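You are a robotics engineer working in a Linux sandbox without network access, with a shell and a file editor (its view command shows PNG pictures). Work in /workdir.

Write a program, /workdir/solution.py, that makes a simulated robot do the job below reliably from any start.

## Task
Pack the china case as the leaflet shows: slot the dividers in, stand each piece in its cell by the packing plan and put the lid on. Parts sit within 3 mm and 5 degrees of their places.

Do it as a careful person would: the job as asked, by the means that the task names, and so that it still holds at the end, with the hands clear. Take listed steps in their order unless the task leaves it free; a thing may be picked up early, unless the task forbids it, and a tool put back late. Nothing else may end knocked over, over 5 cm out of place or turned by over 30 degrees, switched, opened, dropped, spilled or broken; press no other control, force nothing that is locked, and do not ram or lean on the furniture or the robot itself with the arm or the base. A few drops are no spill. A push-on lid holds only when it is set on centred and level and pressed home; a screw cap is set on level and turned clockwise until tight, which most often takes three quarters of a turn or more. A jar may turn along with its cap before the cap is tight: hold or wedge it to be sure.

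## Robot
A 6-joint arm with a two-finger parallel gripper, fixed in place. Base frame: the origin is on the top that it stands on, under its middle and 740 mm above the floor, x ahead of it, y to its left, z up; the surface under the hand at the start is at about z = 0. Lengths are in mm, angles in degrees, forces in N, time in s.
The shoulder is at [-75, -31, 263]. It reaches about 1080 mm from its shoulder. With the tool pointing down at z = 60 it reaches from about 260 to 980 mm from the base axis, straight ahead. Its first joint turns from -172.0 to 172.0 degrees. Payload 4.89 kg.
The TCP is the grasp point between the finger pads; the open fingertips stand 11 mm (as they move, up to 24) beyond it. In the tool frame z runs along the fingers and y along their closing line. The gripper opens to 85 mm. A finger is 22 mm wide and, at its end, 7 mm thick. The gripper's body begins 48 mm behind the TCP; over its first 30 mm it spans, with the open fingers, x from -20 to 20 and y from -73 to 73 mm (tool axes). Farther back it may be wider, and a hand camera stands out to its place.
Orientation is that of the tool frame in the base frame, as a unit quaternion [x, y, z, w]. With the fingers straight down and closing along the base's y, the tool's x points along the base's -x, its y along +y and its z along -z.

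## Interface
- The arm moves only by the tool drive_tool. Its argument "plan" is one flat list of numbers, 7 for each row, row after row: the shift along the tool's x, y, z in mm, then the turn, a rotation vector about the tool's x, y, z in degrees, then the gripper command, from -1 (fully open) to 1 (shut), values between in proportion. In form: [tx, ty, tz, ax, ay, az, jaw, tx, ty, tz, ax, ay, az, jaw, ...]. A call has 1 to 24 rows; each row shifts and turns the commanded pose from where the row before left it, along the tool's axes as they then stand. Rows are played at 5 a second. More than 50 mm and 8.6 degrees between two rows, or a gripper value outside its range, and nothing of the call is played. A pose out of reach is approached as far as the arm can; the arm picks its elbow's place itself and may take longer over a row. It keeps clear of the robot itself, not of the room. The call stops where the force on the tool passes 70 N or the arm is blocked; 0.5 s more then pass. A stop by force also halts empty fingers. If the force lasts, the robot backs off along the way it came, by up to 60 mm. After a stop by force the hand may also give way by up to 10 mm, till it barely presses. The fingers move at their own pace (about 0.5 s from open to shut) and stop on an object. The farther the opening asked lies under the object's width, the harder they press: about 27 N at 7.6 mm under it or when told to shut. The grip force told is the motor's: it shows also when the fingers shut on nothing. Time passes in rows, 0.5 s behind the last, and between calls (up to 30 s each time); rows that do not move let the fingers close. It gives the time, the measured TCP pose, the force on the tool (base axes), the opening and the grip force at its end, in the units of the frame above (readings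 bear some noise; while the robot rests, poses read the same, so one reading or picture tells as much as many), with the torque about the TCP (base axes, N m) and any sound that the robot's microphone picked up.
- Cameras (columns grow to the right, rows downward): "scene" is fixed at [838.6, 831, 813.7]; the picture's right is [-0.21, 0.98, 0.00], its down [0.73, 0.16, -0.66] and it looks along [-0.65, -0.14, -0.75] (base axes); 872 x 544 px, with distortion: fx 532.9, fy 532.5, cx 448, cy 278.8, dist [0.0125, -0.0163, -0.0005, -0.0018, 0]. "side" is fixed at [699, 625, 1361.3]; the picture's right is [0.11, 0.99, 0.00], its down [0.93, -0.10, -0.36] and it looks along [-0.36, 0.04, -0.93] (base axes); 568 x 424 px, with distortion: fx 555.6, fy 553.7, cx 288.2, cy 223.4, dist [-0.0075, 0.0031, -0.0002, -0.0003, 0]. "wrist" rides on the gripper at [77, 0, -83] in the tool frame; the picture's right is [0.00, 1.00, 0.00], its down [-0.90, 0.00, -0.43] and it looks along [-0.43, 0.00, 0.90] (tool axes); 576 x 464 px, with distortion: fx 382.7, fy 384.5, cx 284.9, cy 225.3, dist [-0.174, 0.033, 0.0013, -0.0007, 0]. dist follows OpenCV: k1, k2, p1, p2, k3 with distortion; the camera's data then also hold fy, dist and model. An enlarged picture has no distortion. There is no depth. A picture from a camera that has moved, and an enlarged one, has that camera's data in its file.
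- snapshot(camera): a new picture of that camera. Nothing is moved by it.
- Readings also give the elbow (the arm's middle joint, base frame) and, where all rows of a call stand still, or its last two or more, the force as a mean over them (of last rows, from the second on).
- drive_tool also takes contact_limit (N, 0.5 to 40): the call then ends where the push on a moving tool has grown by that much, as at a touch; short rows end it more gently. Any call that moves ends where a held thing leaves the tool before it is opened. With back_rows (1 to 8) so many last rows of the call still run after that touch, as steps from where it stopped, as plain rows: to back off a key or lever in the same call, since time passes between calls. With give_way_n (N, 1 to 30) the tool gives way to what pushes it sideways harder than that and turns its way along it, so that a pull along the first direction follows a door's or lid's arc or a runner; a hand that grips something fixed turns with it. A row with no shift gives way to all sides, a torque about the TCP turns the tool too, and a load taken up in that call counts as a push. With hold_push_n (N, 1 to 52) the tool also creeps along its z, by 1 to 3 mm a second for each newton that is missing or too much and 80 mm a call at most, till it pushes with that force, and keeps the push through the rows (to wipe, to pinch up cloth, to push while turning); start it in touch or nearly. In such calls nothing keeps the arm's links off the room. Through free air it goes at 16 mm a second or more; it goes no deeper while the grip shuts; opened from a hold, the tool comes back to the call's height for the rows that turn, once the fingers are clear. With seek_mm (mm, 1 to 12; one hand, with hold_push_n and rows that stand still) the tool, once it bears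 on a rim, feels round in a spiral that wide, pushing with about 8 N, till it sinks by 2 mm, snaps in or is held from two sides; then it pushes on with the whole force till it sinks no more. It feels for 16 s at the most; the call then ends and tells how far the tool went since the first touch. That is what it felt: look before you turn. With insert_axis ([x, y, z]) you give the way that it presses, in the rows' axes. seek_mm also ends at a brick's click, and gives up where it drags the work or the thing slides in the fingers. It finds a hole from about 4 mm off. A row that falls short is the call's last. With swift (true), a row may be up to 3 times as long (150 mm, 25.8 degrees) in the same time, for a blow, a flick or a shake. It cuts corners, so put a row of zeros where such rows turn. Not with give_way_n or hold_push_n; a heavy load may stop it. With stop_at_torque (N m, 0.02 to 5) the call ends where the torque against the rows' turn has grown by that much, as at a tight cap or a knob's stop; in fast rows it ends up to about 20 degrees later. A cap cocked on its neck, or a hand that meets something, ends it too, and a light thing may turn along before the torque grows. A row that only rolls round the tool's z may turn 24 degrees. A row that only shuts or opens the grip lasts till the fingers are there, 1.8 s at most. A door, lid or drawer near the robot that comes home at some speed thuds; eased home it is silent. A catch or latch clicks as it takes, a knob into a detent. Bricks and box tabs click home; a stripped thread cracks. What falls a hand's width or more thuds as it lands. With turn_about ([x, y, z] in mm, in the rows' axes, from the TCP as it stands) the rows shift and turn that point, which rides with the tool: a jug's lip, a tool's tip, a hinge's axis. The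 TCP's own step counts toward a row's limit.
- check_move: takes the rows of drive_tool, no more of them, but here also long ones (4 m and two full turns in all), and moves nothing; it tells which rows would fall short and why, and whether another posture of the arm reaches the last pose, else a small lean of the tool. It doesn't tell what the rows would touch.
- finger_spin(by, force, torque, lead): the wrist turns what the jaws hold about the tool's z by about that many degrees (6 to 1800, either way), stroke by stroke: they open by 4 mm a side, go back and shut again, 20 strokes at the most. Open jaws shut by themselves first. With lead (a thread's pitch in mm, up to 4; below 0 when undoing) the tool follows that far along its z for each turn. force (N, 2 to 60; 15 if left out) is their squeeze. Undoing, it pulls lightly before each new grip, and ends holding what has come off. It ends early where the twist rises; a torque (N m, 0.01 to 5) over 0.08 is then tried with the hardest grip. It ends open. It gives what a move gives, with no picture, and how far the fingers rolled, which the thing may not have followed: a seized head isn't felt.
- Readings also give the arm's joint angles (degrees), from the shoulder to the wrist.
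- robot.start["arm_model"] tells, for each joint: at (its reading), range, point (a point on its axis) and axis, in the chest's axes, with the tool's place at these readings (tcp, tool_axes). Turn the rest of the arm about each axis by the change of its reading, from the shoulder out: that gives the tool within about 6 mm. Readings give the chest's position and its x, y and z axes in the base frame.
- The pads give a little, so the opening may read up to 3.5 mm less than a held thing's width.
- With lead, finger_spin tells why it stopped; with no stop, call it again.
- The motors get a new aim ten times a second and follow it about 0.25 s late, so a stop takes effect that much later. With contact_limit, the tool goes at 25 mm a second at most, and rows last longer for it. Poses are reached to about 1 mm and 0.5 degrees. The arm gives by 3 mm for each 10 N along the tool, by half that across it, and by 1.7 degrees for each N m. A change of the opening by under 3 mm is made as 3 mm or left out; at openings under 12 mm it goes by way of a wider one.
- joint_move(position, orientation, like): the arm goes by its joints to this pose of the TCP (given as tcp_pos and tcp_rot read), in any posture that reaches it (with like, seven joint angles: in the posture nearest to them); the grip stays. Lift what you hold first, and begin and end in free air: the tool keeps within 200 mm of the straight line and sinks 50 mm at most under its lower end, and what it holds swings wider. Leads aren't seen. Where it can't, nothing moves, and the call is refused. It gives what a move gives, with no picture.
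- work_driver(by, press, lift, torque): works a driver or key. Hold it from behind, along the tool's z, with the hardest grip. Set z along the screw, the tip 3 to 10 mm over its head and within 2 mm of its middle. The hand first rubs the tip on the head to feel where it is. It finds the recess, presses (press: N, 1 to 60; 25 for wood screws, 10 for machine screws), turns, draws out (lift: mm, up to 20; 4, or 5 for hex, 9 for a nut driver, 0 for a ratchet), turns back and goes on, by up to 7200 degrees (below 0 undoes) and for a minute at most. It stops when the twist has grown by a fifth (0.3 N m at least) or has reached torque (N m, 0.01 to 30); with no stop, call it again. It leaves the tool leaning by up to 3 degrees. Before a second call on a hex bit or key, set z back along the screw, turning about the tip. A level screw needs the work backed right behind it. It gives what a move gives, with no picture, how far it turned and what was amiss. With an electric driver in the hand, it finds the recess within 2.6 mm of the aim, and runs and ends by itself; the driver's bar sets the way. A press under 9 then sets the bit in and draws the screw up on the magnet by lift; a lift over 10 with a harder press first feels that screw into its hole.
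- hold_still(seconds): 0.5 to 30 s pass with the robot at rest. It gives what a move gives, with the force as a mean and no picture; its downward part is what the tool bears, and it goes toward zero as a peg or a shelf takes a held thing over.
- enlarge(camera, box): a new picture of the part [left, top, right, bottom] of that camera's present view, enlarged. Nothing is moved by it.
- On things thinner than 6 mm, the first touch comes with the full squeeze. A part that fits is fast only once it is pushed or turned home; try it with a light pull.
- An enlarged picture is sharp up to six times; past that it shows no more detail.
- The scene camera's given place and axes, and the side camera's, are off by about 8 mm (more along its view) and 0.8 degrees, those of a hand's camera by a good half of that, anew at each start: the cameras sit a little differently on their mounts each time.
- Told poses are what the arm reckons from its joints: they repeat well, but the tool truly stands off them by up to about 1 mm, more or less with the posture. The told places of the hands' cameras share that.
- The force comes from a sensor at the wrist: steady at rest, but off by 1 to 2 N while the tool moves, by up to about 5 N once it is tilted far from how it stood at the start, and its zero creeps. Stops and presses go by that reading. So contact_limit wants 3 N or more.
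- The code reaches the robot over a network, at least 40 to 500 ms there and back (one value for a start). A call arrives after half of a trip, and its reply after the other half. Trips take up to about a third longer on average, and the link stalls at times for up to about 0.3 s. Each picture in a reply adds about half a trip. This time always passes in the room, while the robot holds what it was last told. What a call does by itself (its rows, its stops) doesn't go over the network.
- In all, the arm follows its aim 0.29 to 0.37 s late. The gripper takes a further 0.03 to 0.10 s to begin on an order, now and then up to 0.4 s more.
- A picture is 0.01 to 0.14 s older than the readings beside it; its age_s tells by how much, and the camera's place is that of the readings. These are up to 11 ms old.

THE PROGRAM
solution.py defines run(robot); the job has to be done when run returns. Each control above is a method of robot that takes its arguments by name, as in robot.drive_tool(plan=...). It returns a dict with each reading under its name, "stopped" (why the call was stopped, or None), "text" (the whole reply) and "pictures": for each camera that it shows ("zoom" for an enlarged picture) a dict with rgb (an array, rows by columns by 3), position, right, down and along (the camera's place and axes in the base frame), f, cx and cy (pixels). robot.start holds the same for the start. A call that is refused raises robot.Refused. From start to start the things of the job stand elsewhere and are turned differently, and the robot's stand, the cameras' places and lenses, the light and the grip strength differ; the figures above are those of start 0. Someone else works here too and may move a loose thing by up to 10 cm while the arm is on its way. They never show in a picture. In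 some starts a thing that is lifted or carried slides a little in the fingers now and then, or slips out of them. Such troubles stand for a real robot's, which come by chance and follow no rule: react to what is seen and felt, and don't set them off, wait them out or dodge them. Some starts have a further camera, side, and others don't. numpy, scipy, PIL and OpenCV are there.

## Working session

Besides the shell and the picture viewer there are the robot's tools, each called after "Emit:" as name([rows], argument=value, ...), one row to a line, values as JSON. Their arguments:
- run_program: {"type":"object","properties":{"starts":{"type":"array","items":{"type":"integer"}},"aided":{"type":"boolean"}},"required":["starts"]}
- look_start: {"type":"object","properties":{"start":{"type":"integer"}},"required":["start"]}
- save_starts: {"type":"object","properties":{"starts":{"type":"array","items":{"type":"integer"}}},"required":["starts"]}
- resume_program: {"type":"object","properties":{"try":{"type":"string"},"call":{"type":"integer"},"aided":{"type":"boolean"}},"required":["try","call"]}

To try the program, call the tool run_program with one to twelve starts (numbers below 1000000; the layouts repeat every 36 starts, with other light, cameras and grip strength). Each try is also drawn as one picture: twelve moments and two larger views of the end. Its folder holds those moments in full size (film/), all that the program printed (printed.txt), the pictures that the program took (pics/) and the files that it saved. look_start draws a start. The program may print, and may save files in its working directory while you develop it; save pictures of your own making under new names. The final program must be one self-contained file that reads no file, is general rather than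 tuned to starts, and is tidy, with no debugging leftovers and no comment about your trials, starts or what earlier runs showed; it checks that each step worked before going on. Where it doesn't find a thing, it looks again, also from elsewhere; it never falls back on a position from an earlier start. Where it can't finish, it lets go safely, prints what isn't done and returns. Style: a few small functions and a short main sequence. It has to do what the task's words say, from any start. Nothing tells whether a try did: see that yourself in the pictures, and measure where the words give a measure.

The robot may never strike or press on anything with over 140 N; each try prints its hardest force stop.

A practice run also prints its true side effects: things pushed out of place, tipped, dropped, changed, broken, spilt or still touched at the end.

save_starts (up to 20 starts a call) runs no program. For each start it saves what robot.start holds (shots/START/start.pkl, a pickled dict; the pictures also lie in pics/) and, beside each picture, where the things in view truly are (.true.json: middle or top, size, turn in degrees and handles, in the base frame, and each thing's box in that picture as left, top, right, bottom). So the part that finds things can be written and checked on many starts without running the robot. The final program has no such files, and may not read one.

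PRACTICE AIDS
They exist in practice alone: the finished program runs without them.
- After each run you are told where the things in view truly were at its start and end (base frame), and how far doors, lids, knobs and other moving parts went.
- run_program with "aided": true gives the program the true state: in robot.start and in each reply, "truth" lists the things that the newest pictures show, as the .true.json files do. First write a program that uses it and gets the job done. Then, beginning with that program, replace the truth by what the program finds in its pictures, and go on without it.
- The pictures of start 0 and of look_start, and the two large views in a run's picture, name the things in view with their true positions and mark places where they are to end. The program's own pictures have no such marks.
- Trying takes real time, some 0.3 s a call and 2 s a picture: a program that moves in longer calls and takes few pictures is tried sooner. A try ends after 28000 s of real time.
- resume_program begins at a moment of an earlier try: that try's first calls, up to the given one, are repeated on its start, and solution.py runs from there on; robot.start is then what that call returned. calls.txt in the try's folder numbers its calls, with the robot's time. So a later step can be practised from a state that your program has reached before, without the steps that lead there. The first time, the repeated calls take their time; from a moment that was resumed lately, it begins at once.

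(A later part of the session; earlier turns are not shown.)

Emit:
run_program(starts=[8282,8285,8288,8291,8294,8297,8300,8303,8306,8309,8312,8315], aided=false)

```text
start 8282: the program ran to its end; ended at 961 s after 668 calls; force stops 0; side effects: none; picture: runs/056_start8282/film.png
truly, at the start (base frame, mm): china case middle [503.0, -250.0, 25.0], turned -138.0 degrees; long divider middle [470.0, 36.0, 26.0], turned -64.0 degrees; short divider middle [375.0, 70.0, 26.0], turned -64.0 degrees; short divider middle [440.0, -61.0, 26.0], turned -64.0 degrees; short divider middle [439.0, 20.0, 26.0], turned -64.0 degrees; egg cup middle [656.0, -286.0, 31.0], turned 64.0 degrees; egg cup middle [652.0, -556.0, 31.0], turned 36.0 degrees; egg cup middle [554.0, -402.0, 31.0], turned 121.0 degrees; egg cup middle [837.0, -555.0, 31.0], turned 27.0 degrees; cordial cup middle [611.0, -507.0, 32.0], turned -47.0 degrees; cordial cup middle [896.0, -451.0, 32.0], turned -5.0 degrees; salt shaker middle [796.0, -443.0, 33.0], turned -133.0 degrees; pepper shaker middle [713.0, -217.0, 33.0], turned -24.0 degrees; china case lid middle [264.0, -170.0, 33.0], turned -38.0 degrees; divider rack middle [439.0, 20.0, 9.0], turned -64.0 degrees
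truly, at the end (base frame, mm): china case middle [503.0, -252.0, 25.0], turned -137.0 degrees; long divider middle [504.0, -252.0, 29.0], turned -137.0 degrees; short divider middle [545.0, -214.0, 29.0], turned 133.0 degrees; short divider middle [462.0, -290.0, 29.0], turned 133.0 degrees; short divider middle [503.0, -252.0, 29.0], turned 133.0 degrees; egg cup middle [462.0, -328.0, 39.0], turned 19.0 degrees; egg cup middle [583.0, -215.0, 39.0], turned 79.0 degrees; egg cup middle [504.0, -211.0, 39.0], turned 76.0 degrees; egg cup middle [502.0, -293.0, 39.0], turned 20.0 degrees; cordial cup middle [464.0, -250.0, 40.0], turned -92.0 degrees; cordial cup middle [546.0, -174.0, 40.0], turned -32.0 degrees; salt shaker middle [423.0, -288.0, 41.0], turned -177.0 degrees; pepper shaker middle [543.0, -254.0, 41.0], turned 25.0 degrees; china case lid middle [503.0, -253.0, 73.0], turned 43.0 degrees; divider rack middle [439.0, 20.0, 9.0], turned -63.0 degrees

start 8285: the program ran to its end; ended at 1071 s after 861 calls; force stops 0; side effects: none; picture: runs/056_start8285/film.png
truly, at the start (base frame, mm): china case middle [577.0, -242.0, 25.0], turned -160.0 degrees; long divider middle [552.0, 106.0, 26.0], turned -71.0 degrees; short divider middle [462.0, 152.0, 26.0], turned -71.0 degrees; short divider middle [509.0, 14.0, 26.0], turned -71.0 degrees; short divider middle [519.0, 94.0, 26.0], turned -71.0 degrees; egg cup middle [746.0, -344.0, 31.0], turned 4.0 degrees; egg cup middle [899.0, -210.0, 31.0], turned -112.0 degrees; egg cup middle [822.0, -395.0, 31.0], turned 115.0 degrees; egg cup middle [916.0, -487.0, 31.0], turned -2.0 degrees; cordial cup middle [999.0, -427.0, 32.0], turned -76.0 degrees; cordial cup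 middle [917.0, -314.0, 32.0], turned 97.0 degrees; salt shaker middle [574.0, -481.0, 33.0], turned -141.0 degrees; pepper shaker middle [800.0, -157.0, 33.0], turned 63.0 degrees; china case lid middle [315.0, -120.0, 33.0], turned -28.0 degrees; divider rack middle [519.0, 94.0, 9.0], turned -71.0 degrees; leaflet middle [768.0, 159.0, 133.0], turned -46.0 degrees
truly, at the end (base frame, mm): china case middle [577.0, -242.0, 25.0], turned -160.0 degrees; long divider middle [576.0, -242.0, 29.0], turned -160.0 degrees; short divider middle [629.0, -222.0, 29.0], turned -69.0 degrees; short divider middle [576.0, -242.0, 29.0], turned -69.0 degrees; short divider middle [524.0, -262.0, 29.0], turned -69.0 degrees; egg cup middle [508.0, -298.0, 39.0], turned 49.0 degrees; egg cup middle [665.0, -239.0, 39.0], turned -157.0 degrees; egg cup middle [560.0, -277.0, 39.0], turned -133.0 degrees; egg cup middle [593.0, -207.0, 39.0], turned 72.0 degrees; cordial cup middle [645.0, -185.0, 40.0], turned -11.0 degrees; cordial cup middle [542.0, -225.0, 40.0], turned 44.0 degrees; salt shaker middle [489.0, -244.0, 41.0], turned 175.0 degrees; pepper shaker middle [613.0, -258.0, 41.0], turned 21.0 degrees; china case lid middle [577.0, -242.0, 73.0], turned 21.0 degrees

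start 8288: the program ran to its end; ended at 722 s after 513 calls; force stops 0; side effects: none; picture: runs/056_start8288/film.png
truly, at the start (base frame, mm): china case middle [624.0, -154.0, 25.0], turned 31.0 degrees; long divider middle [559.0, 122.0, 26.0], turned -63.0 degrees; short divider middle [463.0, 154.0, 26.0], turned -63.0 degrees; short divider middle [530.0, 25.0, 26.0], turned -63.0 degrees; short divider middle [528.0, 105.0, 26.0], turned -63.0 degrees; egg cup middle [746.0, -17.0, 31.0], turned -65.0 degrees; egg cup middle [770.0, -287.0, 31.0], turned -134.0 degrees; egg cup middle [841.0, -162.0, 31.0], turned -15.0 degrees; egg cup middle [883.0, -300.0, 31.0], turned -94.0 degrees; cordial cup middle [768.0, -418.0, 32.0], turned 75.0 degrees; cordial cup middle [763.0, -530.0, 32.0], turned 174.0 degrees; salt shaker middle [843.0, -625.0, 33.0], turned 116.0 degrees; pepper shaker middle [852.0, -463.0, 33.0], turned 151.0 degrees; china case lid middle [368.0, -21.0, 33.0], turned -32.0 degrees
truly, at the end (base frame, mm): china case middle [624.0, -154.0, 25.0], turned 31.0 degrees; long divider middle [624.0, -155.0, 29.0], turned -149.0 degrees; short divider middle [576.0, -184.0, 29.0], turned -59.0 degrees; short divider middle [625.0, -155.0, 29.0], turned -59.0 degrees; short divider middle [672.0, -126.0, 29.0], turned -59.0 degrees; egg cup middle [536.0, -173.0, 39.0], turned -109.0 degrees; egg cup middle [681.0, -87.0, 39.0], turned -177.0 degrees; egg cup middle [614.0, -193.0, 39.0], turned -61.0 degrees; egg cup middle [633.0, -116.0, 39.0], turned -140.0 degrees; cordial cup middle [565.0, -221.0, 40.0], turned 29.0 degrees; cordial cup middle [661.0, -163.0, 40.0], turned 130.0 degrees; salt shaker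 middle [710.0, -135.0, 41.0], turned 71.0 degrees; pepper shaker middle [585.0, -145.0, 41.0], turned 106.0 degrees; china case lid middle [623.0, -154.0, 73.0], turned 31.0 degrees; leaflet middle [784.0, 148.0, 133.0], turned -45.0 degrees; divider rack middle [528.0, 105.0, 9.0], turned -63.0 degrees

start 8291: the program ran to its end; ended at 806 s after 571 calls; force stops 0; side effects: none; picture: runs/056_start8291/film.png
truly, at the start (base frame, mm): china case middle [552.0, -96.0, 25.0], turned -134.0 degrees; long divider middle [443.0, 134.0, 26.0], turned -37.0 degrees; short divider middle [343.0, 122.0, 26.0], turned -37.0 degrees; short divider middle [459.0, 34.0, 26.0], turned -37.0 degrees; short divider middle [422.0, 106.0, 26.0], turned -37.0 degrees; egg cup middle [890.0, -260.0, 31.0], turned 50.0 degrees; egg cup middle [541.0, -427.0, 31.0], turned -126.0 degrees; egg cup middle [775.0, -478.0, 31.0], turned -10.0 degrees; egg cup middle [757.0, -115.0, 31.0], turned 130.0 degrees; cordial cup middle [695.0, -320.0, 32.0], turned 55.0 degrees; cordial cup middle [868.0, -394.0, 32.0], turned 97.0 degrees; salt shaker middle [605.0, -276.0, 33.0], turned -91.0 degrees; pepper shaker middle [789.0, -183.0, 33.0], turned 63.0 degrees; china case lid middle [280.0, -21.0, 33.0], turned -36.0 degrees
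truly, at the end (base frame, mm): china case middle [554.0, -99.0, 25.0], turned -134.0 degrees; long divider middle [554.0, -99.0, 29.0], turned 47.0 degrees; short divider middle [592.0, -59.0, 29.0], turned -44.0 degrees; short divider middle [515.0, -140.0, 29.0], turned 136.0 degrees; short divider middle [553.0, -99.0, 29.0], turned 136.0 degrees; egg cup middle [632.0, -56.0, 39.0], turned 5.0 degrees; egg cup middle [516.0, -178.0, 39.0], turned -170.0 degrees; egg cup middle [555.0, -137.0, 39.0], turned -54.0 degrees; egg cup middle [553.0, -58.0, 39.0], turned 86.0 degrees; cordial cup middle [592.0, -19.0, 40.0], turned 11.0 degrees; cordial cup middle [515.0, -99.0, 40.0], turned 53.0 degrees; salt shaker middle [475.0, -140.0, 41.0], turned -136.0 degrees; pepper shaker middle [592.0, -98.0, 41.0], turned 108.0 degrees; china case lid middle [553.0, -99.0, 73.0], turned 46.0 degrees; divider rack middle [420.0, 102.0, 9.0], turned -37.0 degrees; leaflet middle [643.0, 273.0, 133.0], turned -48.0 degrees

start 8294: the program ran to its end; ended at 601 s after 533 calls; force stops 0; side effects: none; picture: runs/056_start8294/film.png
truly, at the start (base frame, mm): china case middle [604.0, -180.0, 25.0], turned -46.0 degrees; long divider middle [497.0, 162.0, 26.0], turned -22.0 degrees; short divider middle [403.0, 125.0, 26.0], turned -22.0 degrees; short divider middle [539.0, 70.0, 26.0], turned -22.0 degrees; short divider middle [484.0, 130.0, 26.0], turned -22.0 degrees; egg cup middle [789.0, -269.0, 31.0], turned -61.0 degrees; egg cup middle [560.0, -396.0, 31.0], turned 44.0 degrees; egg cup middle [677.0, -499.0, 31.0], turned -31.0 degrees; egg cup middle [706.0, -321.0, 31.0], turned -88.0 degrees; cordial cup middle [759.0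, -169.0, 32.0], turned -127.0 degrees; cordial cup middle [893.0, -163.0, 32.0], turned 66.0 degrees; salt shaker middle [748.0, -44.0, 33.0], turned 14.0 degrees; pepper shaker middle [502.0, -247.0, 33.0], turned 152.0 degrees; china case lid middle [306.0, -146.0, 33.0], turned -61.0 degrees; divider rack middle [484.0, 130.0, 9.0], turned -22.0 degrees
truly, at the end (base frame, mm): china case middle [604.0, -179.0, 25.0], turned -46.0 degrees; long divider middle [604.0, -179.0, 29.0], turned -46.0 degrees; short divider middle [643.0, -219.0, 29.0], turned 44.0 degrees; short divider middle [604.0, -180.0, 29.0], turned 44.0 degrees; egg cup middle [568.0, -100.0, 39.0], turned -16.0 degrees; egg cup middle [683.0, -222.0, 39.0], turned 89.0 degrees; egg cup middle [565.0, -178.0, 39.0], turned 16.0 degrees; egg cup middle [644.0, -181.0, 39.0], turned -43.0 degrees; cordial cup middle [527.0, -137.0, 40.0], turned -172.0 degrees; cordial cup middle [604.0, -218.0, 40.0], turned 21.0 degrees; salt shaker middle [643.0, -258.0, 41.0], turned -28.0 degrees; pepper shaker middle [606.0, -140.0, 41.0], turned -163.0 degrees; china case lid middle [605.0, -179.0, 73.0], turned -46.0 degrees

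start 8297: the program ran to its end; ended at 704 s after 533 calls; force stops 0; side effects: none; picture: runs/056_start8297/film.png
truly, at the start (base frame, mm): china case middle [639.0, -198.0, 25.0], turned -50.0 degrees; long divider middle [456.0, 91.0, 26.0], turned -36.0 degrees; short divider middle [356.0, 78.0, 26.0], turned -36.0 degrees; short divider middle [474.0, -8.0, 26.0], turned -36.0 degrees; short divider middle [435.0, 63.0, 26.0], turned -36.0 degrees; egg cup middle [753.0, -134.0, 31.0], turned 116.0 degrees; egg cup middle [657.0, -498.0, 31.0], turned 2.0 degrees; egg cup middle [782.0, -338.0, 31.0], turned -164.0 degrees; egg cup middle [913.0, -248.0, 31.0], turned 123.0 degrees; cordial cup middle [804.0, -475.0, 32.0], turned -28.0 degrees; cordial cup middle [705.0, -571.0, 32.0], turned 138.0 degrees; salt shaker middle [973.0, -398.0, 33.0], turned -39.0 degrees; pepper shaker middle [486.0, -244.0, 33.0], turned 4.0 degrees; china case lid middle [308.0, -70.0, 33.0], turned 129.0 degrees; leaflet middle [695.0, 146.0, 133.0], turned -46.0 degrees; divider rack middle [435.0, 63.0, 9.0], turned -36.0 degrees
truly, at the end (base frame, mm): china case middle [639.0, -198.0, 25.0], turned -50.0 degrees; long divider middle [639.0, -198.0, 29.0], turned 130.0 degrees; short divider middle [603.0, -156.0, 29.0], turned 40.0 degrees; short divider middle [675.0, -241.0, 29.0], turned 40.0 degrees; short divider middle [639.0, -198.0, 29.0], turned 40.0 degrees; egg cup middle [714.0, -245.0, 39.0], turned 159.0 degrees; egg cup middle [606.0, -115.0, 39.0], turned 48.0 degrees; egg cup middle [678.0, -201.0, 39.0], turned -120.0 degrees; egg cup middle [599.0, -195.0, 39.0], turned 167.0 degrees; cordial cup middle [636.0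, -237.0, 40.0], turned -75.0 degrees; cordial cup middle [563.0, -152.0, 40.0], turned -176.0 degrees; salt shaker middle [672.0, -281.0, 41.0], turned -74.0 degrees; pepper shaker middle [642.0, -159.0, 41.0], turned 49.0 degrees; china case lid middle [640.0, -198.0, 73.0], turned 130.0 degrees; leaflet middle [695.0, 146.0, 133.0], turned -46.0 degrees

start 8300: the program ran to its end; ended at 613 s after 534 calls; force stops 0; side effects: none; picture: runs/056_start8300/film.png
truly, at the start (base frame, mm): china case middle [548.0, -203.0, 25.0], turned 22.0 degrees; long divider middle [498.0, 125.0, 26.0], turned -44.0 degrees; short divider middle [396.0, 126.0, 26.0], turned -44.0 degrees; short divider middle [501.0, 24.0, 26.0], turned -44.0 degrees; short divider middle [473.0, 100.0, 26.0], turned -44.0 degrees; egg cup middle [827.0, -471.0, 31.0], turned 48.0 degrees; egg cup middle [931.0, -376.0, 31.0], turned 19.0 degrees; egg cup middle [689.0, -355.0, 31.0], turned -7.0 degrees; egg cup middle [811.0, -98.0, 31.0], turned -11.0 degrees; cordial cup middle [745.0, -218.0, 32.0], turned -123.0 degrees; cordial cup middle [577.0, -475.0, 32.0], turned -76.0 degrees; salt shaker middle [820.0, -296.0, 33.0], turned 4.0 degrees; pepper shaker middle [778.0, -539.0, 33.0], turned -115.0 degrees; china case lid middle [290.0, -50.0, 33.0], turned -60.0 degrees
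truly, at the end (base frame, mm): china case middle [548.0, -203.0, 25.0], turned 22.0 degrees; long divider middle [548.0, -203.0, 29.0], turned 22.0 degrees; short divider middle [496.0, -224.0, 29.0], turned -68.0 degrees; short divider middle [600.0, -182.0, 29.0], turned -68.0 degrees; short divider middle [549.0, -203.0, 29.0], turned -68.0 degrees; egg cup middle [459.0, -207.0, 39.0], turned 22.0 degrees; egg cup middle [616.0, -145.0, 39.0], turned 103.0 degrees; egg cup middle [532.0, -240.0, 39.0], turned -52.0 degrees; egg cup middle [563.0, -166.0, 39.0], turned -51.0 degrees; cordial cup middle [584.0, -219.0, 40.0], turned -168.0 degrees; cordial cup middle [480.0, -260.0, 40.0], turned -120.0 degrees; salt shaker middle [636.0, -198.0, 41.0], turned -41.0 degrees; pepper shaker middle [511.0, -187.0, 41.0], turned -159.0 degrees; china case lid middle [548.0, -202.0, 73.0], turned 22.0 degrees; divider rack middle [473.0, 100.0, 9.0], turned -44.0 degrees

start 8303: the program ran to its end; ended at 1167 s after 799 calls; force stops 0; side effects: none; picture: runs/056_start8303/film.png
truly, at the start (base frame, mm): china case middle [548.0, -309.0, 25.0], turned 107.0 degrees; long divider middle [567.0, 49.0, 26.0], turned -48.0 degrees; short divider middle [466.0, 57.0, 26.0], turned -48.0 degrees; short divider middle [563.0, -52.0, 26.0], turned -48.0 degrees; short divider middle [541.0, 26.0, 26.0], turned -48.0 degrees; egg cup middle [746.0, -264.0, 31.0], turned -2.0 degrees; egg cup middle [883.0, -301.0, 31.0], turned -52.0 degrees; egg cup middle [988.0, -428.0, 31.0], turned 28.0 degrees; egg cup middle [859.0, -404.0, 31.0], turned 63.0 degrees; cordial cup middle [698.0, -492.0, 32.0], turned -79.0 degrees; cordial cup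 middle [822.0, -545.0, 32.0], turned -118.0 degrees; salt shaker middle [797.0, -353.0, 33.0], turned 104.0 degrees; pepper shaker middle [704.0, -149.0, 33.0], turned -171.0 degrees; china case lid middle [385.0, -52.0, 33.0], turned -41.0 degrees; divider rack middle [541.0, 26.0, 9.0], turned -48.0 degrees; leaflet middle [710.0, 106.0, 133.0], turned -47.0 degrees
truly, at the end (base frame, mm): china case middle [548.0, -309.0, 25.0], turned 107.0 degrees; long divider middle [548.0, -309.0, 29.0], turned -73.0 degrees; short divider middle [565.0, -362.0, 29.0], turned 17.0 degrees; short divider middle [532.0, -256.0, 29.0], turned 17.0 degrees; short divider middle [548.0, -309.0, 29.0], turned 18.0 degrees; egg cup middle [497.0, -237.0, 39.0], turned 39.0 degrees; egg cup middle [547.0, -397.0, 39.0], turned -59.0 degrees; egg cup middle [583.0, -327.0, 39.0], turned 107.0 degrees; egg cup middle [513.0, -291.0, 39.0], turned 108.0 degrees; cordial cup middle [601.0, -380.0, 40.0], turned -124.0 degrees; cordial cup middle [566.0, -274.0, 40.0], turned -161.0 degrees; salt shaker middle [550.0, -220.0, 41.0], turned 56.0 degrees; pepper shaker middle [530.0, -344.0, 41.0], turned 57.0 degrees; china case lid middle [549.0, -309.0, 73.0], turned -73.0 degrees

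start 8306: the program ran to its end; ended at 841 s after 572 calls; force stops 0; side effects: none; picture: runs/056_start8306/film.png
truly, at the start (base frame, mm): china case middle [512.0, 113.0, 25.0], turned 144.0 degrees; long divider middle [853.0, 256.0, 26.0], turned -137.0 degrees; short divider middle [859.0, 357.0, 26.0], turned -137.0 degrees; short divider middle [752.0, 258.0, 26.0], turned -137.0 degrees; short divider middle [829.0, 282.0, 26.0], turned -137.0 degrees; egg cup middle [452.0, -203.0, 31.0], turned 39.0 degrees; egg cup middle [615.0, -72.0, 31.0], turned -28.0 degrees; egg cup middle [362.0, 44.0, 31.0], turned 121.0 degrees; egg cup middle [402.0, -23.0, 31.0], turned -89.0 degrees; cordial cup middle [478.0, -86.0, 32.0], turned -28.0 degrees; cordial cup middle [241.0, -103.0, 32.0], turned 7.0 degrees; salt shaker middle [349.0, -183.0, 33.0], turned 163.0 degrees; pepper shaker middle [291.0, -361.0, 33.0], turned -150.0 degrees; china case lid middle [609.0, 371.0, 33.0], turned -162.0 degrees
truly, at the end (base frame, mm): china case middle [512.0, 116.0, 25.0], turned 145.0 degrees; long divider middle [512.0, 116.0, 29.0], turned 145.0 degrees; short divider middle [466.0, 148.0, 29.0], turned -125.0 degrees; short divider middle [558.0, 84.0, 29.0], turned -125.0 degrees; short divider middle [512.0, 116.0, 29.0], turned -126.0 degrees; egg cup middle [563.0, 46.0, 39.0], turned 85.0 degrees; egg cup middle [428.0, 143.0, 39.0], turned 18.0 degrees; egg cup middle [551.0, 123.0, 39.0], turned 172.0 degrees; egg cup middle [472.0, 110.0, 39.0], turned -44.0 degrees; cordial cup middle [505.0, 156.0, 40.0], turned 26.0 degrees; cordial cup middle [596.0, 91.0, 40.0], turned -15.0 degrees; salt shaker middle [459.0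, 188.0, 41.0], turned -152.0 degrees; pepper shaker middle [518.0, 78.0, 41.0], turned -106.0 degrees; china case lid middle [512.0, 117.0, 73.0], turned 145.0 degrees

start 8309: the program ran to its end; ended at 691 s after 575 calls; force stops 0; side effects: none; picture: runs/056_start8309/film.png
truly, at the start (base frame, mm): china case middle [615.0, -105.0, 25.0], turned 40.0 degrees; long divider middle [524.0, 193.0, 26.0], turned -34.0 degrees; short divider middle [424.0, 176.0, 26.0], turned -34.0 degrees; short divider middle [545.0, 94.0, 26.0], turned -34.0 degrees; short divider middle [504.0, 164.0, 26.0], turned -34.0 degrees; egg cup middle [924.0, -360.0, 31.0], turned 62.0 degrees; egg cup middle [724.0, -245.0, 31.0], turned 77.0 degrees; egg cup middle [471.0, -266.0, 31.0], turned -157.0 degrees; egg cup middle [830.0, -377.0, 31.0], turned -167.0 degrees; cordial cup middle [848.0, -220.0, 32.0], turned 159.0 degrees; cordial cup middle [622.0, -366.0, 32.0], turned -12.0 degrees; salt shaker middle [760.0, -462.0, 33.0], turned -140.0 degrees; pepper shaker middle [933.0, -574.0, 33.0], turned 8.0 degrees; china case lid middle [306.0, -4.0, 33.0], turned -13.0 degrees; divider rack middle [504.0, 164.0, 9.0], turned -34.0 degrees; leaflet middle [749.0, 183.0, 133.0], turned -45.0 degrees
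truly, at the end (base frame, mm): china case middle [615.0, -105.0, 25.0], turned 40.0 degrees; long divider middle [615.0, -105.0, 29.0], turned 40.0 degrees; short divider middle [572.0, -140.0, 29.0], turned 130.0 degrees; short divider middle [658.0, -69.0, 29.0], turned -50.0 degrees; short divider middle [615.0, -105.0, 29.0], turned -50.0 degrees; egg cup middle [533.0, -137.0, 39.0], turned 103.0 degrees; egg cup middle [661.0, -29.0, 39.0], turned 32.0 degrees; egg cup middle [611.0, -144.0, 39.0], turned -177.0 degrees; egg cup middle [617.0, -65.0, 39.0], turned 148.0 degrees; cordial cup middle [654.0, -108.0, 40.0], turned 114.0 degrees; cordial cup middle [569.0, -180.0, 40.0], turned -47.0 degrees; salt shaker middle [695.0, -72.0, 41.0], turned -176.0 degrees; pepper shaker middle [575.0, -103.0, 41.0], turned -66.0 degrees; china case lid middle [615.0, -104.0, 73.0], turned 40.0 degrees; leaflet middle [749.0, 183.0, 133.0], turned -45.0 degrees; divider rack middle [505.0, 165.0, 9.0], turned -34.0 degrees

start 8312: the program ran to its end; ended at 623 s after 563 calls; force stops 0; side effects: none; picture: runs/056_start8312/film.png
truly, at the start (base frame, mm): china case middle [512.0, -177.0, 25.0], turned 2.0 degrees; long divider middle [435.0, 207.0, 26.0], turned -41.0 degrees; short divider middle [334.0, 202.0, 26.0], turned -41.0 degrees; short divider middle [444.0, 106.0, 26.0], turned -41.0 degrees; short divider middle [412.0, 181.0, 26.0], turned -41.0 degrees; egg cup middle [662.0, -292.0, 31.0], turned -168.0 degrees; egg cup middle [860.0, -366.0, 31.0], turned -146.0 degrees; egg cup middle [477.0, -420.0, 31.0], turned 51.0 degrees; egg cup middle [770.0, -52.0, 31.0], turned -107.0 degrees; cordial cup middle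 [845.0, -116.0, 32.0], turned -9.0 degrees; cordial cup middle [779.0, -192.0, 32.0], turned -71.0 degrees; salt shaker middle [811.0, -284.0, 33.0], turned -108.0 degrees; pepper shaker middle [946.0, -262.0, 33.0], turned 39.0 degrees; china case lid middle [258.0, -22.0, 33.0], turned -47.0 degrees; leaflet middle [638.0, 224.0, 133.0], turned -42.0 degrees; divider rack middle [412.0, 181.0, 9.0], turned -41.0 degrees
truly, at the end (base frame, mm): china case middle [512.0, -177.0, 25.0], turned 2.0 degrees; long divider middle [513.0, -177.0, 29.0], turned 2.0 degrees; short divider middle [457.0, -179.0, 29.0], turned -88.0 degrees; short divider middle [568.0, -175.0, 29.0], turned -88.0 degrees; short divider middle [513.0, -176.0, 29.0], turned -88.0 degrees; egg cup middle [595.0, -146.0, 39.0], turned 149.0 degrees; egg cup middle [427.0, -151.0, 39.0], turned -175.0 degrees; egg cup middle [484.0, -206.0, 39.0], turned 8.0 degrees; egg cup middle [539.0, -148.0, 39.0], turned -152.0 degrees; cordial cup middle [429.0, -207.0, 40.0], turned -55.0 degrees; cordial cup middle [541.0, -205.0, 40.0], turned -26.0 degrees; salt shaker middle [598.0, -202.0, 41.0], turned -156.0 degrees; pepper shaker middle [484.0, -151.0, 41.0], turned 44.0 degrees; china case lid middle [513.0, -177.0, 73.0], turned 2.0 degrees

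start 8315: the program ran to its end; ended at 692 s after 535 calls; force stops 0; side effects: none; picture: runs/056_start8315/film.png
truly, at the start (base frame, mm): china case middle [591.0, -325.0, 25.0], turned -47.0 degrees; long divider middle [878.0, -426.0, 26.0], turned 164.0 degrees; short divider middle [967.0, -379.0, 26.0], turned 164.0 degrees; short divider middle [826.0, -339.0, 26.0], turned 164.0 degrees; short divider middle [887.0, -393.0, 26.0], turned 164.0 degrees; egg cup middle [480.0, -96.0, 31.0], turned -6.0 degrees; egg cup middle [377.0, -435.0, 31.0], turned 143.0 degrees; egg cup middle [386.0, -247.0, 31.0], turned 20.0 degrees; egg cup middle [262.0, -114.0, 31.0], turned -114.0 degrees; cordial cup middle [154.0, -439.0, 32.0], turned -111.0 degrees; cordial cup middle [631.0, -144.0, 32.0], turned 25.0 degrees; salt shaker middle [274.0, -347.0, 33.0], turned 0.0 degrees; pepper shaker middle [506.0, 47.0, 33.0], turned 160.0 degrees; china case lid middle [915.0, -168.0, 33.0], turned -171.0 degrees
truly, at the end (base frame, mm): china case middle [592.0, -327.0, 25.0], turned -47.0 degrees; long divider middle [593.0, -327.0, 29.0], turned 133.0 degrees; short divider middle [631.0, -368.0, 29.0], turned -137.0 degrees; short divider middle [554.0, -286.0, 29.0], turned -137.0 degrees; short divider middle [593.0, -327.0, 29.0], turned -137.0 degrees; egg cup middle [669.0, -369.0, 39.0], turned -51.0 degrees; egg cup middle [555.0, -248.0, 39.0], turned 99.0 degrees; egg cup middle [552.0, -327.0, 39.0], turned -24.0 degrees; egg cup middle [632.0, -328.0, 39.0], turned -130.0 degrees; cordial cup middle [515.0, -286.0, 40.0], turned -127.0 degrees; cordial cup middle [590.0, -367.0, 40.0], turned -21.0 degrees;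 salt shaker middle [630.0, -409.0, 41.0], turned 45.0 degrees; pepper shaker middle [594.0, -288.0, 41.0], turned 115.0 degrees; china case lid middle [593.0, -327.0, 73.0], turned 133.0 degrees; leaflet middle [746.0, -605.0, 133.0], turned -179.0 degrees; packing plan middle [346.0, -571.0, 113.0], turned 180.0 degrees
```

```bash
cd /workdir && cat dev/chk.py dev/last.py dev/slips.py; cat > /tmp/f56.txt <<'EOF'
8282: k [503,-252] -137; d [504,-252] 0; d [545,-214] 0; d [462,-290] 0; d [503,-252] 0; e [462,-328] 0; e [583,-215] 0; e [504,-211] 0; e [502,-293] 0; c [464,-250] 0; c [546,-174] 0; s [423,-288] 0; p [543,-254] 0; l [503,-253] 0
8285: k [577,-242] -160; d [576,-242] 0; d [629,-222] 0; d [576,-242] 0; d [524,-262] 0; e [508,-298] 0; e [665,-239] 0; e [560,-277] 0; e [593,-207] 0; c [645,-185] 0; c [542,-225] 0; s [489,-244] 0; p [613,-258] 0; l [577,-242] 0
8288: k [624,-154] 31; d [624,-155] 0; d [576,-184] 0; d [625,-155] 0; d [672,-126] 0; e [536,-173] 0; e [681,-87] 0; e [614,-193] 0; e [633,-116] 0; c [565,-221] 0; c [661,-163] 0; s [710,-135] 0; p [585,-145] 0; l [623,-154] 0
8291: k [554,-99] -134; d [554,-99] 0; d [592,-59] 0; d [515,-140] 0; d [553,-99] 0; e [632,-56] 0; e [516,-178] 0; e [555,-137] 0; e [553,-58] 0; c [592,-19] 0; c [515,-99] 0; s [475,-140] 0; p [592,-98] 0; l [553,-99] 0
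8294: k [604,-179] -46; d [604,-179] 0; d [643,-219] 0; d [604,-180] 0; e [568,-100] 0; e [683,-222] 0; e [565,-178] 0; e [644,-181] 0; c [527,-137] 0; c [604,-218] 0; s [643,-258] 0; p [606,-140] 0; l [605,-179] 0
8297: k [639,-198] -50; d [639,-198] 0; d [603,-156] 0; d [675,-241] 0; d [639,-198] 0; e [714,-245] 0; e [606,-115] 0; e [678,-201] 0; e [599,-195] 0; c [636,-237] 0; c [563,-152] 0; s [672,-281] 0; p [642,-159] 0; l [640,-198] 0
8300: k [548,-203] 22; d [548,-203] 0; d [496,-224] 0; d [600,-182] 0; d [549,-203] 0; e [459,-207] 0; e [616,-145] 0; e [532,-240] 0; e [563,-166] 0; c [584,-219] 0; c [480,-260] 0; s [636,-198] 0; p [511,-187] 0; l [548,-202] 0
8303: k [548,-309] 107; d [548,-309] 0; d [565,-362] 0; d [532,-256] 0; d [548,-309] 0; e [497,-237] 0; e [547,-397] 0; e [583,-327] 0; e [513,-291] 0; c [601,-380] 0; c [566,-274] 0; s [550,-220] 0; p [530,-344] 0; l [549,-309] 0
8306: k [512,116] 145; d [512,116] 0; d [466,148] 0; d [558,84] 0; d [512,116] 0; e [563,46] 0; e [428,143] 0; e [551,123] 0; e [472,110] 0; c [505,156] 0; c [596,91] 0; s [459,188] 0; p [518,78] 0; l [512,117] 0
8309: k [615,-105] 40; d [615,-105] 0; d [572,-140] 0; d [658,-69] 0; d [615,-105] 0; e [533,-137] 0; e [661,-29] 0; e [611,-144] 0; e [617,-65] 0; c [654,-108] 0; c [569,-180] 0; s [695,-72] 0; p [575,-103] 0; l [615,-104] 0
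8312: k [512,-177] 2; d [513,-177] 0; d [457,-179] 0; d [568,-175] 0; d [513,-176] 0; e [595,-146] 0; e [427,-151] 0; e [484,-206] 0; e [539,-148] 0; c [429,-207] 0; c [541,-205] 0; s [598,-202] 0; p [484,-151] 0; l [513,-177] 0
8315: k [592,-327] -47; d [593,-327] 0; d [631,-368] 0; d [554,-286] 0; d [593,-327] 0; e [669,-369] 0; e [555,-248] 0; e [552,-327] 0; e [632,-328] 0; c [515,-286] 0; c [590,-367] 0; s [630,-409] 0; p [594,-288] 0; l [593,-327] 0
EOF
python3 dev/chk.py /tmp/f56.txt; python3 dev/last.py 056; cat runs/056*/printed.txt; head -5 runs/056_start8285/calls.txt; cmp solution.py runs/056_start8285/solution.py
```

```text
# check pasted end states: reads lines "start N: ..." / "truly, at the end ..." from a file
import sys,re,numpy as np
for line in open(sys.argv[1]):
    s,rest=line.split(':',1)
    F=[(m[0].strip(),np.array(eval(m[1])),float(m[2])) for m in re.findall(r'([a-z ]+) (\[[^\]]*\]) ?(-?[\d.]+)',rest)]
    case=F[0]; a=np.radians(case[2]); R=np.array([[np.cos(a),np.sin(a)],[-np.sin(a),np.cos(a)]]); loc=lambda f:R@(f[1][:2]-case[1][:2])
    cells=np.array([(x,y) for y in(28,-28) for x in(-84,-28,28,84)]); grid=['?']*8; e=[]
    for f in F[1:]:
        if f[0] in('e','c','s','p'):
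            d=np.linalg.norm(cells-loc(f),axis=1); grid[d.argmin()]=f[0]; e.append(d.min())
    de=[min(np.hypot(*(loc(f)-[x,0])) for x in(-56,0,56)) for f in F if f[0]=='d']; lid=[f for f in F if f[0]=='l'][0]
    print(s,''.join(grid[:4]),''.join(grid[4:]),'piece %.1f div %.1f lid %.1f'%(max(e),max(de),np.hypot(*loc(lid))))
import sys,glob
from PIL import Image, ImageDraw
D=sorted(glob.glob('/workdir/runs/%s_*'%sys.argv[1]),key=lambda d:int(d.split('start')[-1]))
o=Image.new('RGB',(4*340,220*((len(D)+3)//4)))
for i,d in enumerate(D):
    P=sorted(glob.glob(d+'/pics/*_zoom.png'),key=lambda p:int(p.split('/')[-1].split('_')[0]))
    im=Image.open(P[-3]).convert('RGB').crop((100,50,470,290)).resize((340,220)); ImageDraw.Draw(im).text((4,4),d.split('start')[-1],fill='white')
    o.paste(im,(i%4*340,i//4*220))
o.save('/workdir/v/a.png')
import glob,re,numpy as np,collections
runs=['012','013','015','023','024','025','026','029','030','031','034','037','038','040','043','044','045']
N=0; ev=[]
for r in runs:
  for d in sorted(glob.glob(f'/workdir/runs/{r}_*')):
    try: T=open(d+'/log.txt').read().split('\n')
    except Exception: continue
    N+=1; case=None; item=None; g=None; last=None
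    for l in T:
        m=re.match(r'# (pin case|calibrate) .*?\[\s*([-\d.]+)\s+([-\d.]+)\s+([-\d.]+)\s*\]\s*$',l)
        if l.startswith('# pin case'):
            case=np.array(re.findall(r'\[([^\]]*)\]',l)[-1].split(),float)
        m=re.match(r'(\d+) t(\d+) r\d+ .*?\[\s*([-\d.]+)\s+([-\d.]+)\s+([-\d.]+)\s*\] h',l)
        if m: last=np.array(m.groups()[1:],float)
        if l.startswith('# gripped'): item=l[10:]; g=last
        if 'left the tool' in l and g is not None and case is not None:
            ev.append((r,d.split('start')[-1],item,int(last[0]-g[0]),int(np.hypot(*(last[1:3]-g[1:3]))),int(last[3]),int(np.hypot(*(last[1:3]-case[:2])))))
print(N,'tries',len(ev),'losses')
print(collections.Counter(e[2] for e in ev))
print('at the pick-up spot',sum(e[4]<15 for e in ev),'| elsewhere:')
for e in ev:
    if e[4]>=15: print(e)
8282 epee cecs piece 2.2 div 1.1 lid 1.0
8285 epee cecs piece 2.4 div 1.1 lid 0.0
8288 epee cecs piece 1.6 div 1.4 lid 1.0
8291 epee cecs piece 2.1 div 1.0 lid 1.0
8294 epee cecs piece 2.4 div 1.0 lid 1.0
8297 epee cecs piece 0.8 div 0.9 lid 1.0
8300 epee cecs piece 1.6 div 1.0 lid 1.0
8303 epee cecs piece 2.0 div 0.8 lid 1.0
8306 epee cecs piece 2.1 div 0.2 lid 1.0
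8309 epee cecs piece 2.4 div 1.0 lid 1.0
8312 epee cecs piece 1.4 div 1.4 lid 1.0
8315 epee cecs piece 1.9 div 1.0 lid 1.0
1 1.4 s drive_tool
2 1.5 s enlarge
3 1.7 s enlarge
4 3.3 s drive_tool
5 3.5 s check_move
```

View /workdir/v/a.png

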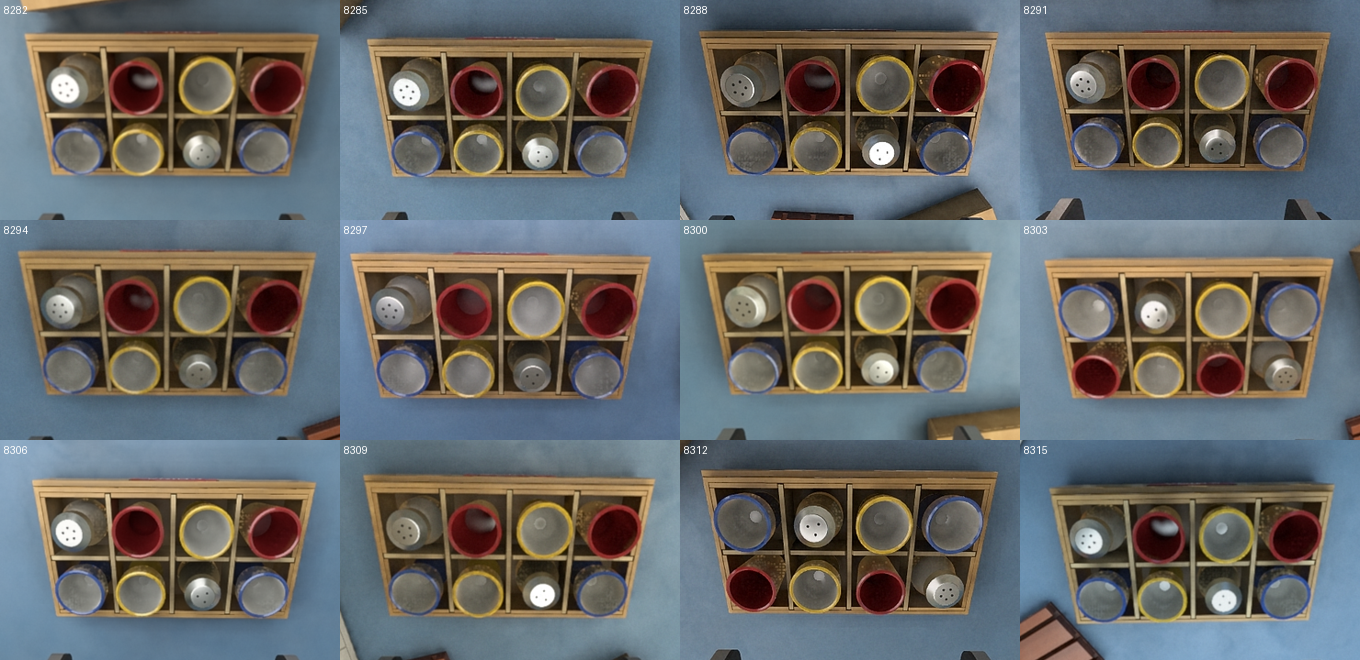

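```bash
cd /workdir && for d in runs/056_*; do echo -n "${d##*start}:$(ls $d/pics/*_zoom.png | wc -l) "; done; echo; cat > /tmp/m.py <<'EOF'
import sys,glob
from PIL import Image, ImageDraw
out=sys.argv[1]; ims=[]
for a in sys.argv[2:]:
    s,lo,hi=a.split(':')
    P=sorted(glob.glob(f'/workdir/runs/056_start{s}/pics/*_zoom.png'),key=lambda p:int(p.split('/')[-1].split('_')[0]))
    for i,p in list(enumerate(P))[int(lo):int(hi)]:
        im=Image.open(p).convert('RGB').resize((150,120)); ImageDraw.Draw(im).text((2,2),f'{s[2:]}.{i}',fill='yellow'); ims.append(im)
C=13; o=Image.new('RGB',(C*150,120*((len(ims)+C-1)//C)))
for i,im in enumerate(ims): o.paste(im,(i%C*150,i//C*120))
o.save(out)
EOF
python3 /tmp/m.py v/a.png 8285:13:200 8282:13:200; python3 /tmp/m.py v/b.png 8303:13:200 8291:13:200
```

```text
8282:75 8285:121 8288:62 8291:66 8294:66 8297:63 8300:65 8303:96 8306:69 8309:72 8312:64 8315:66 
```

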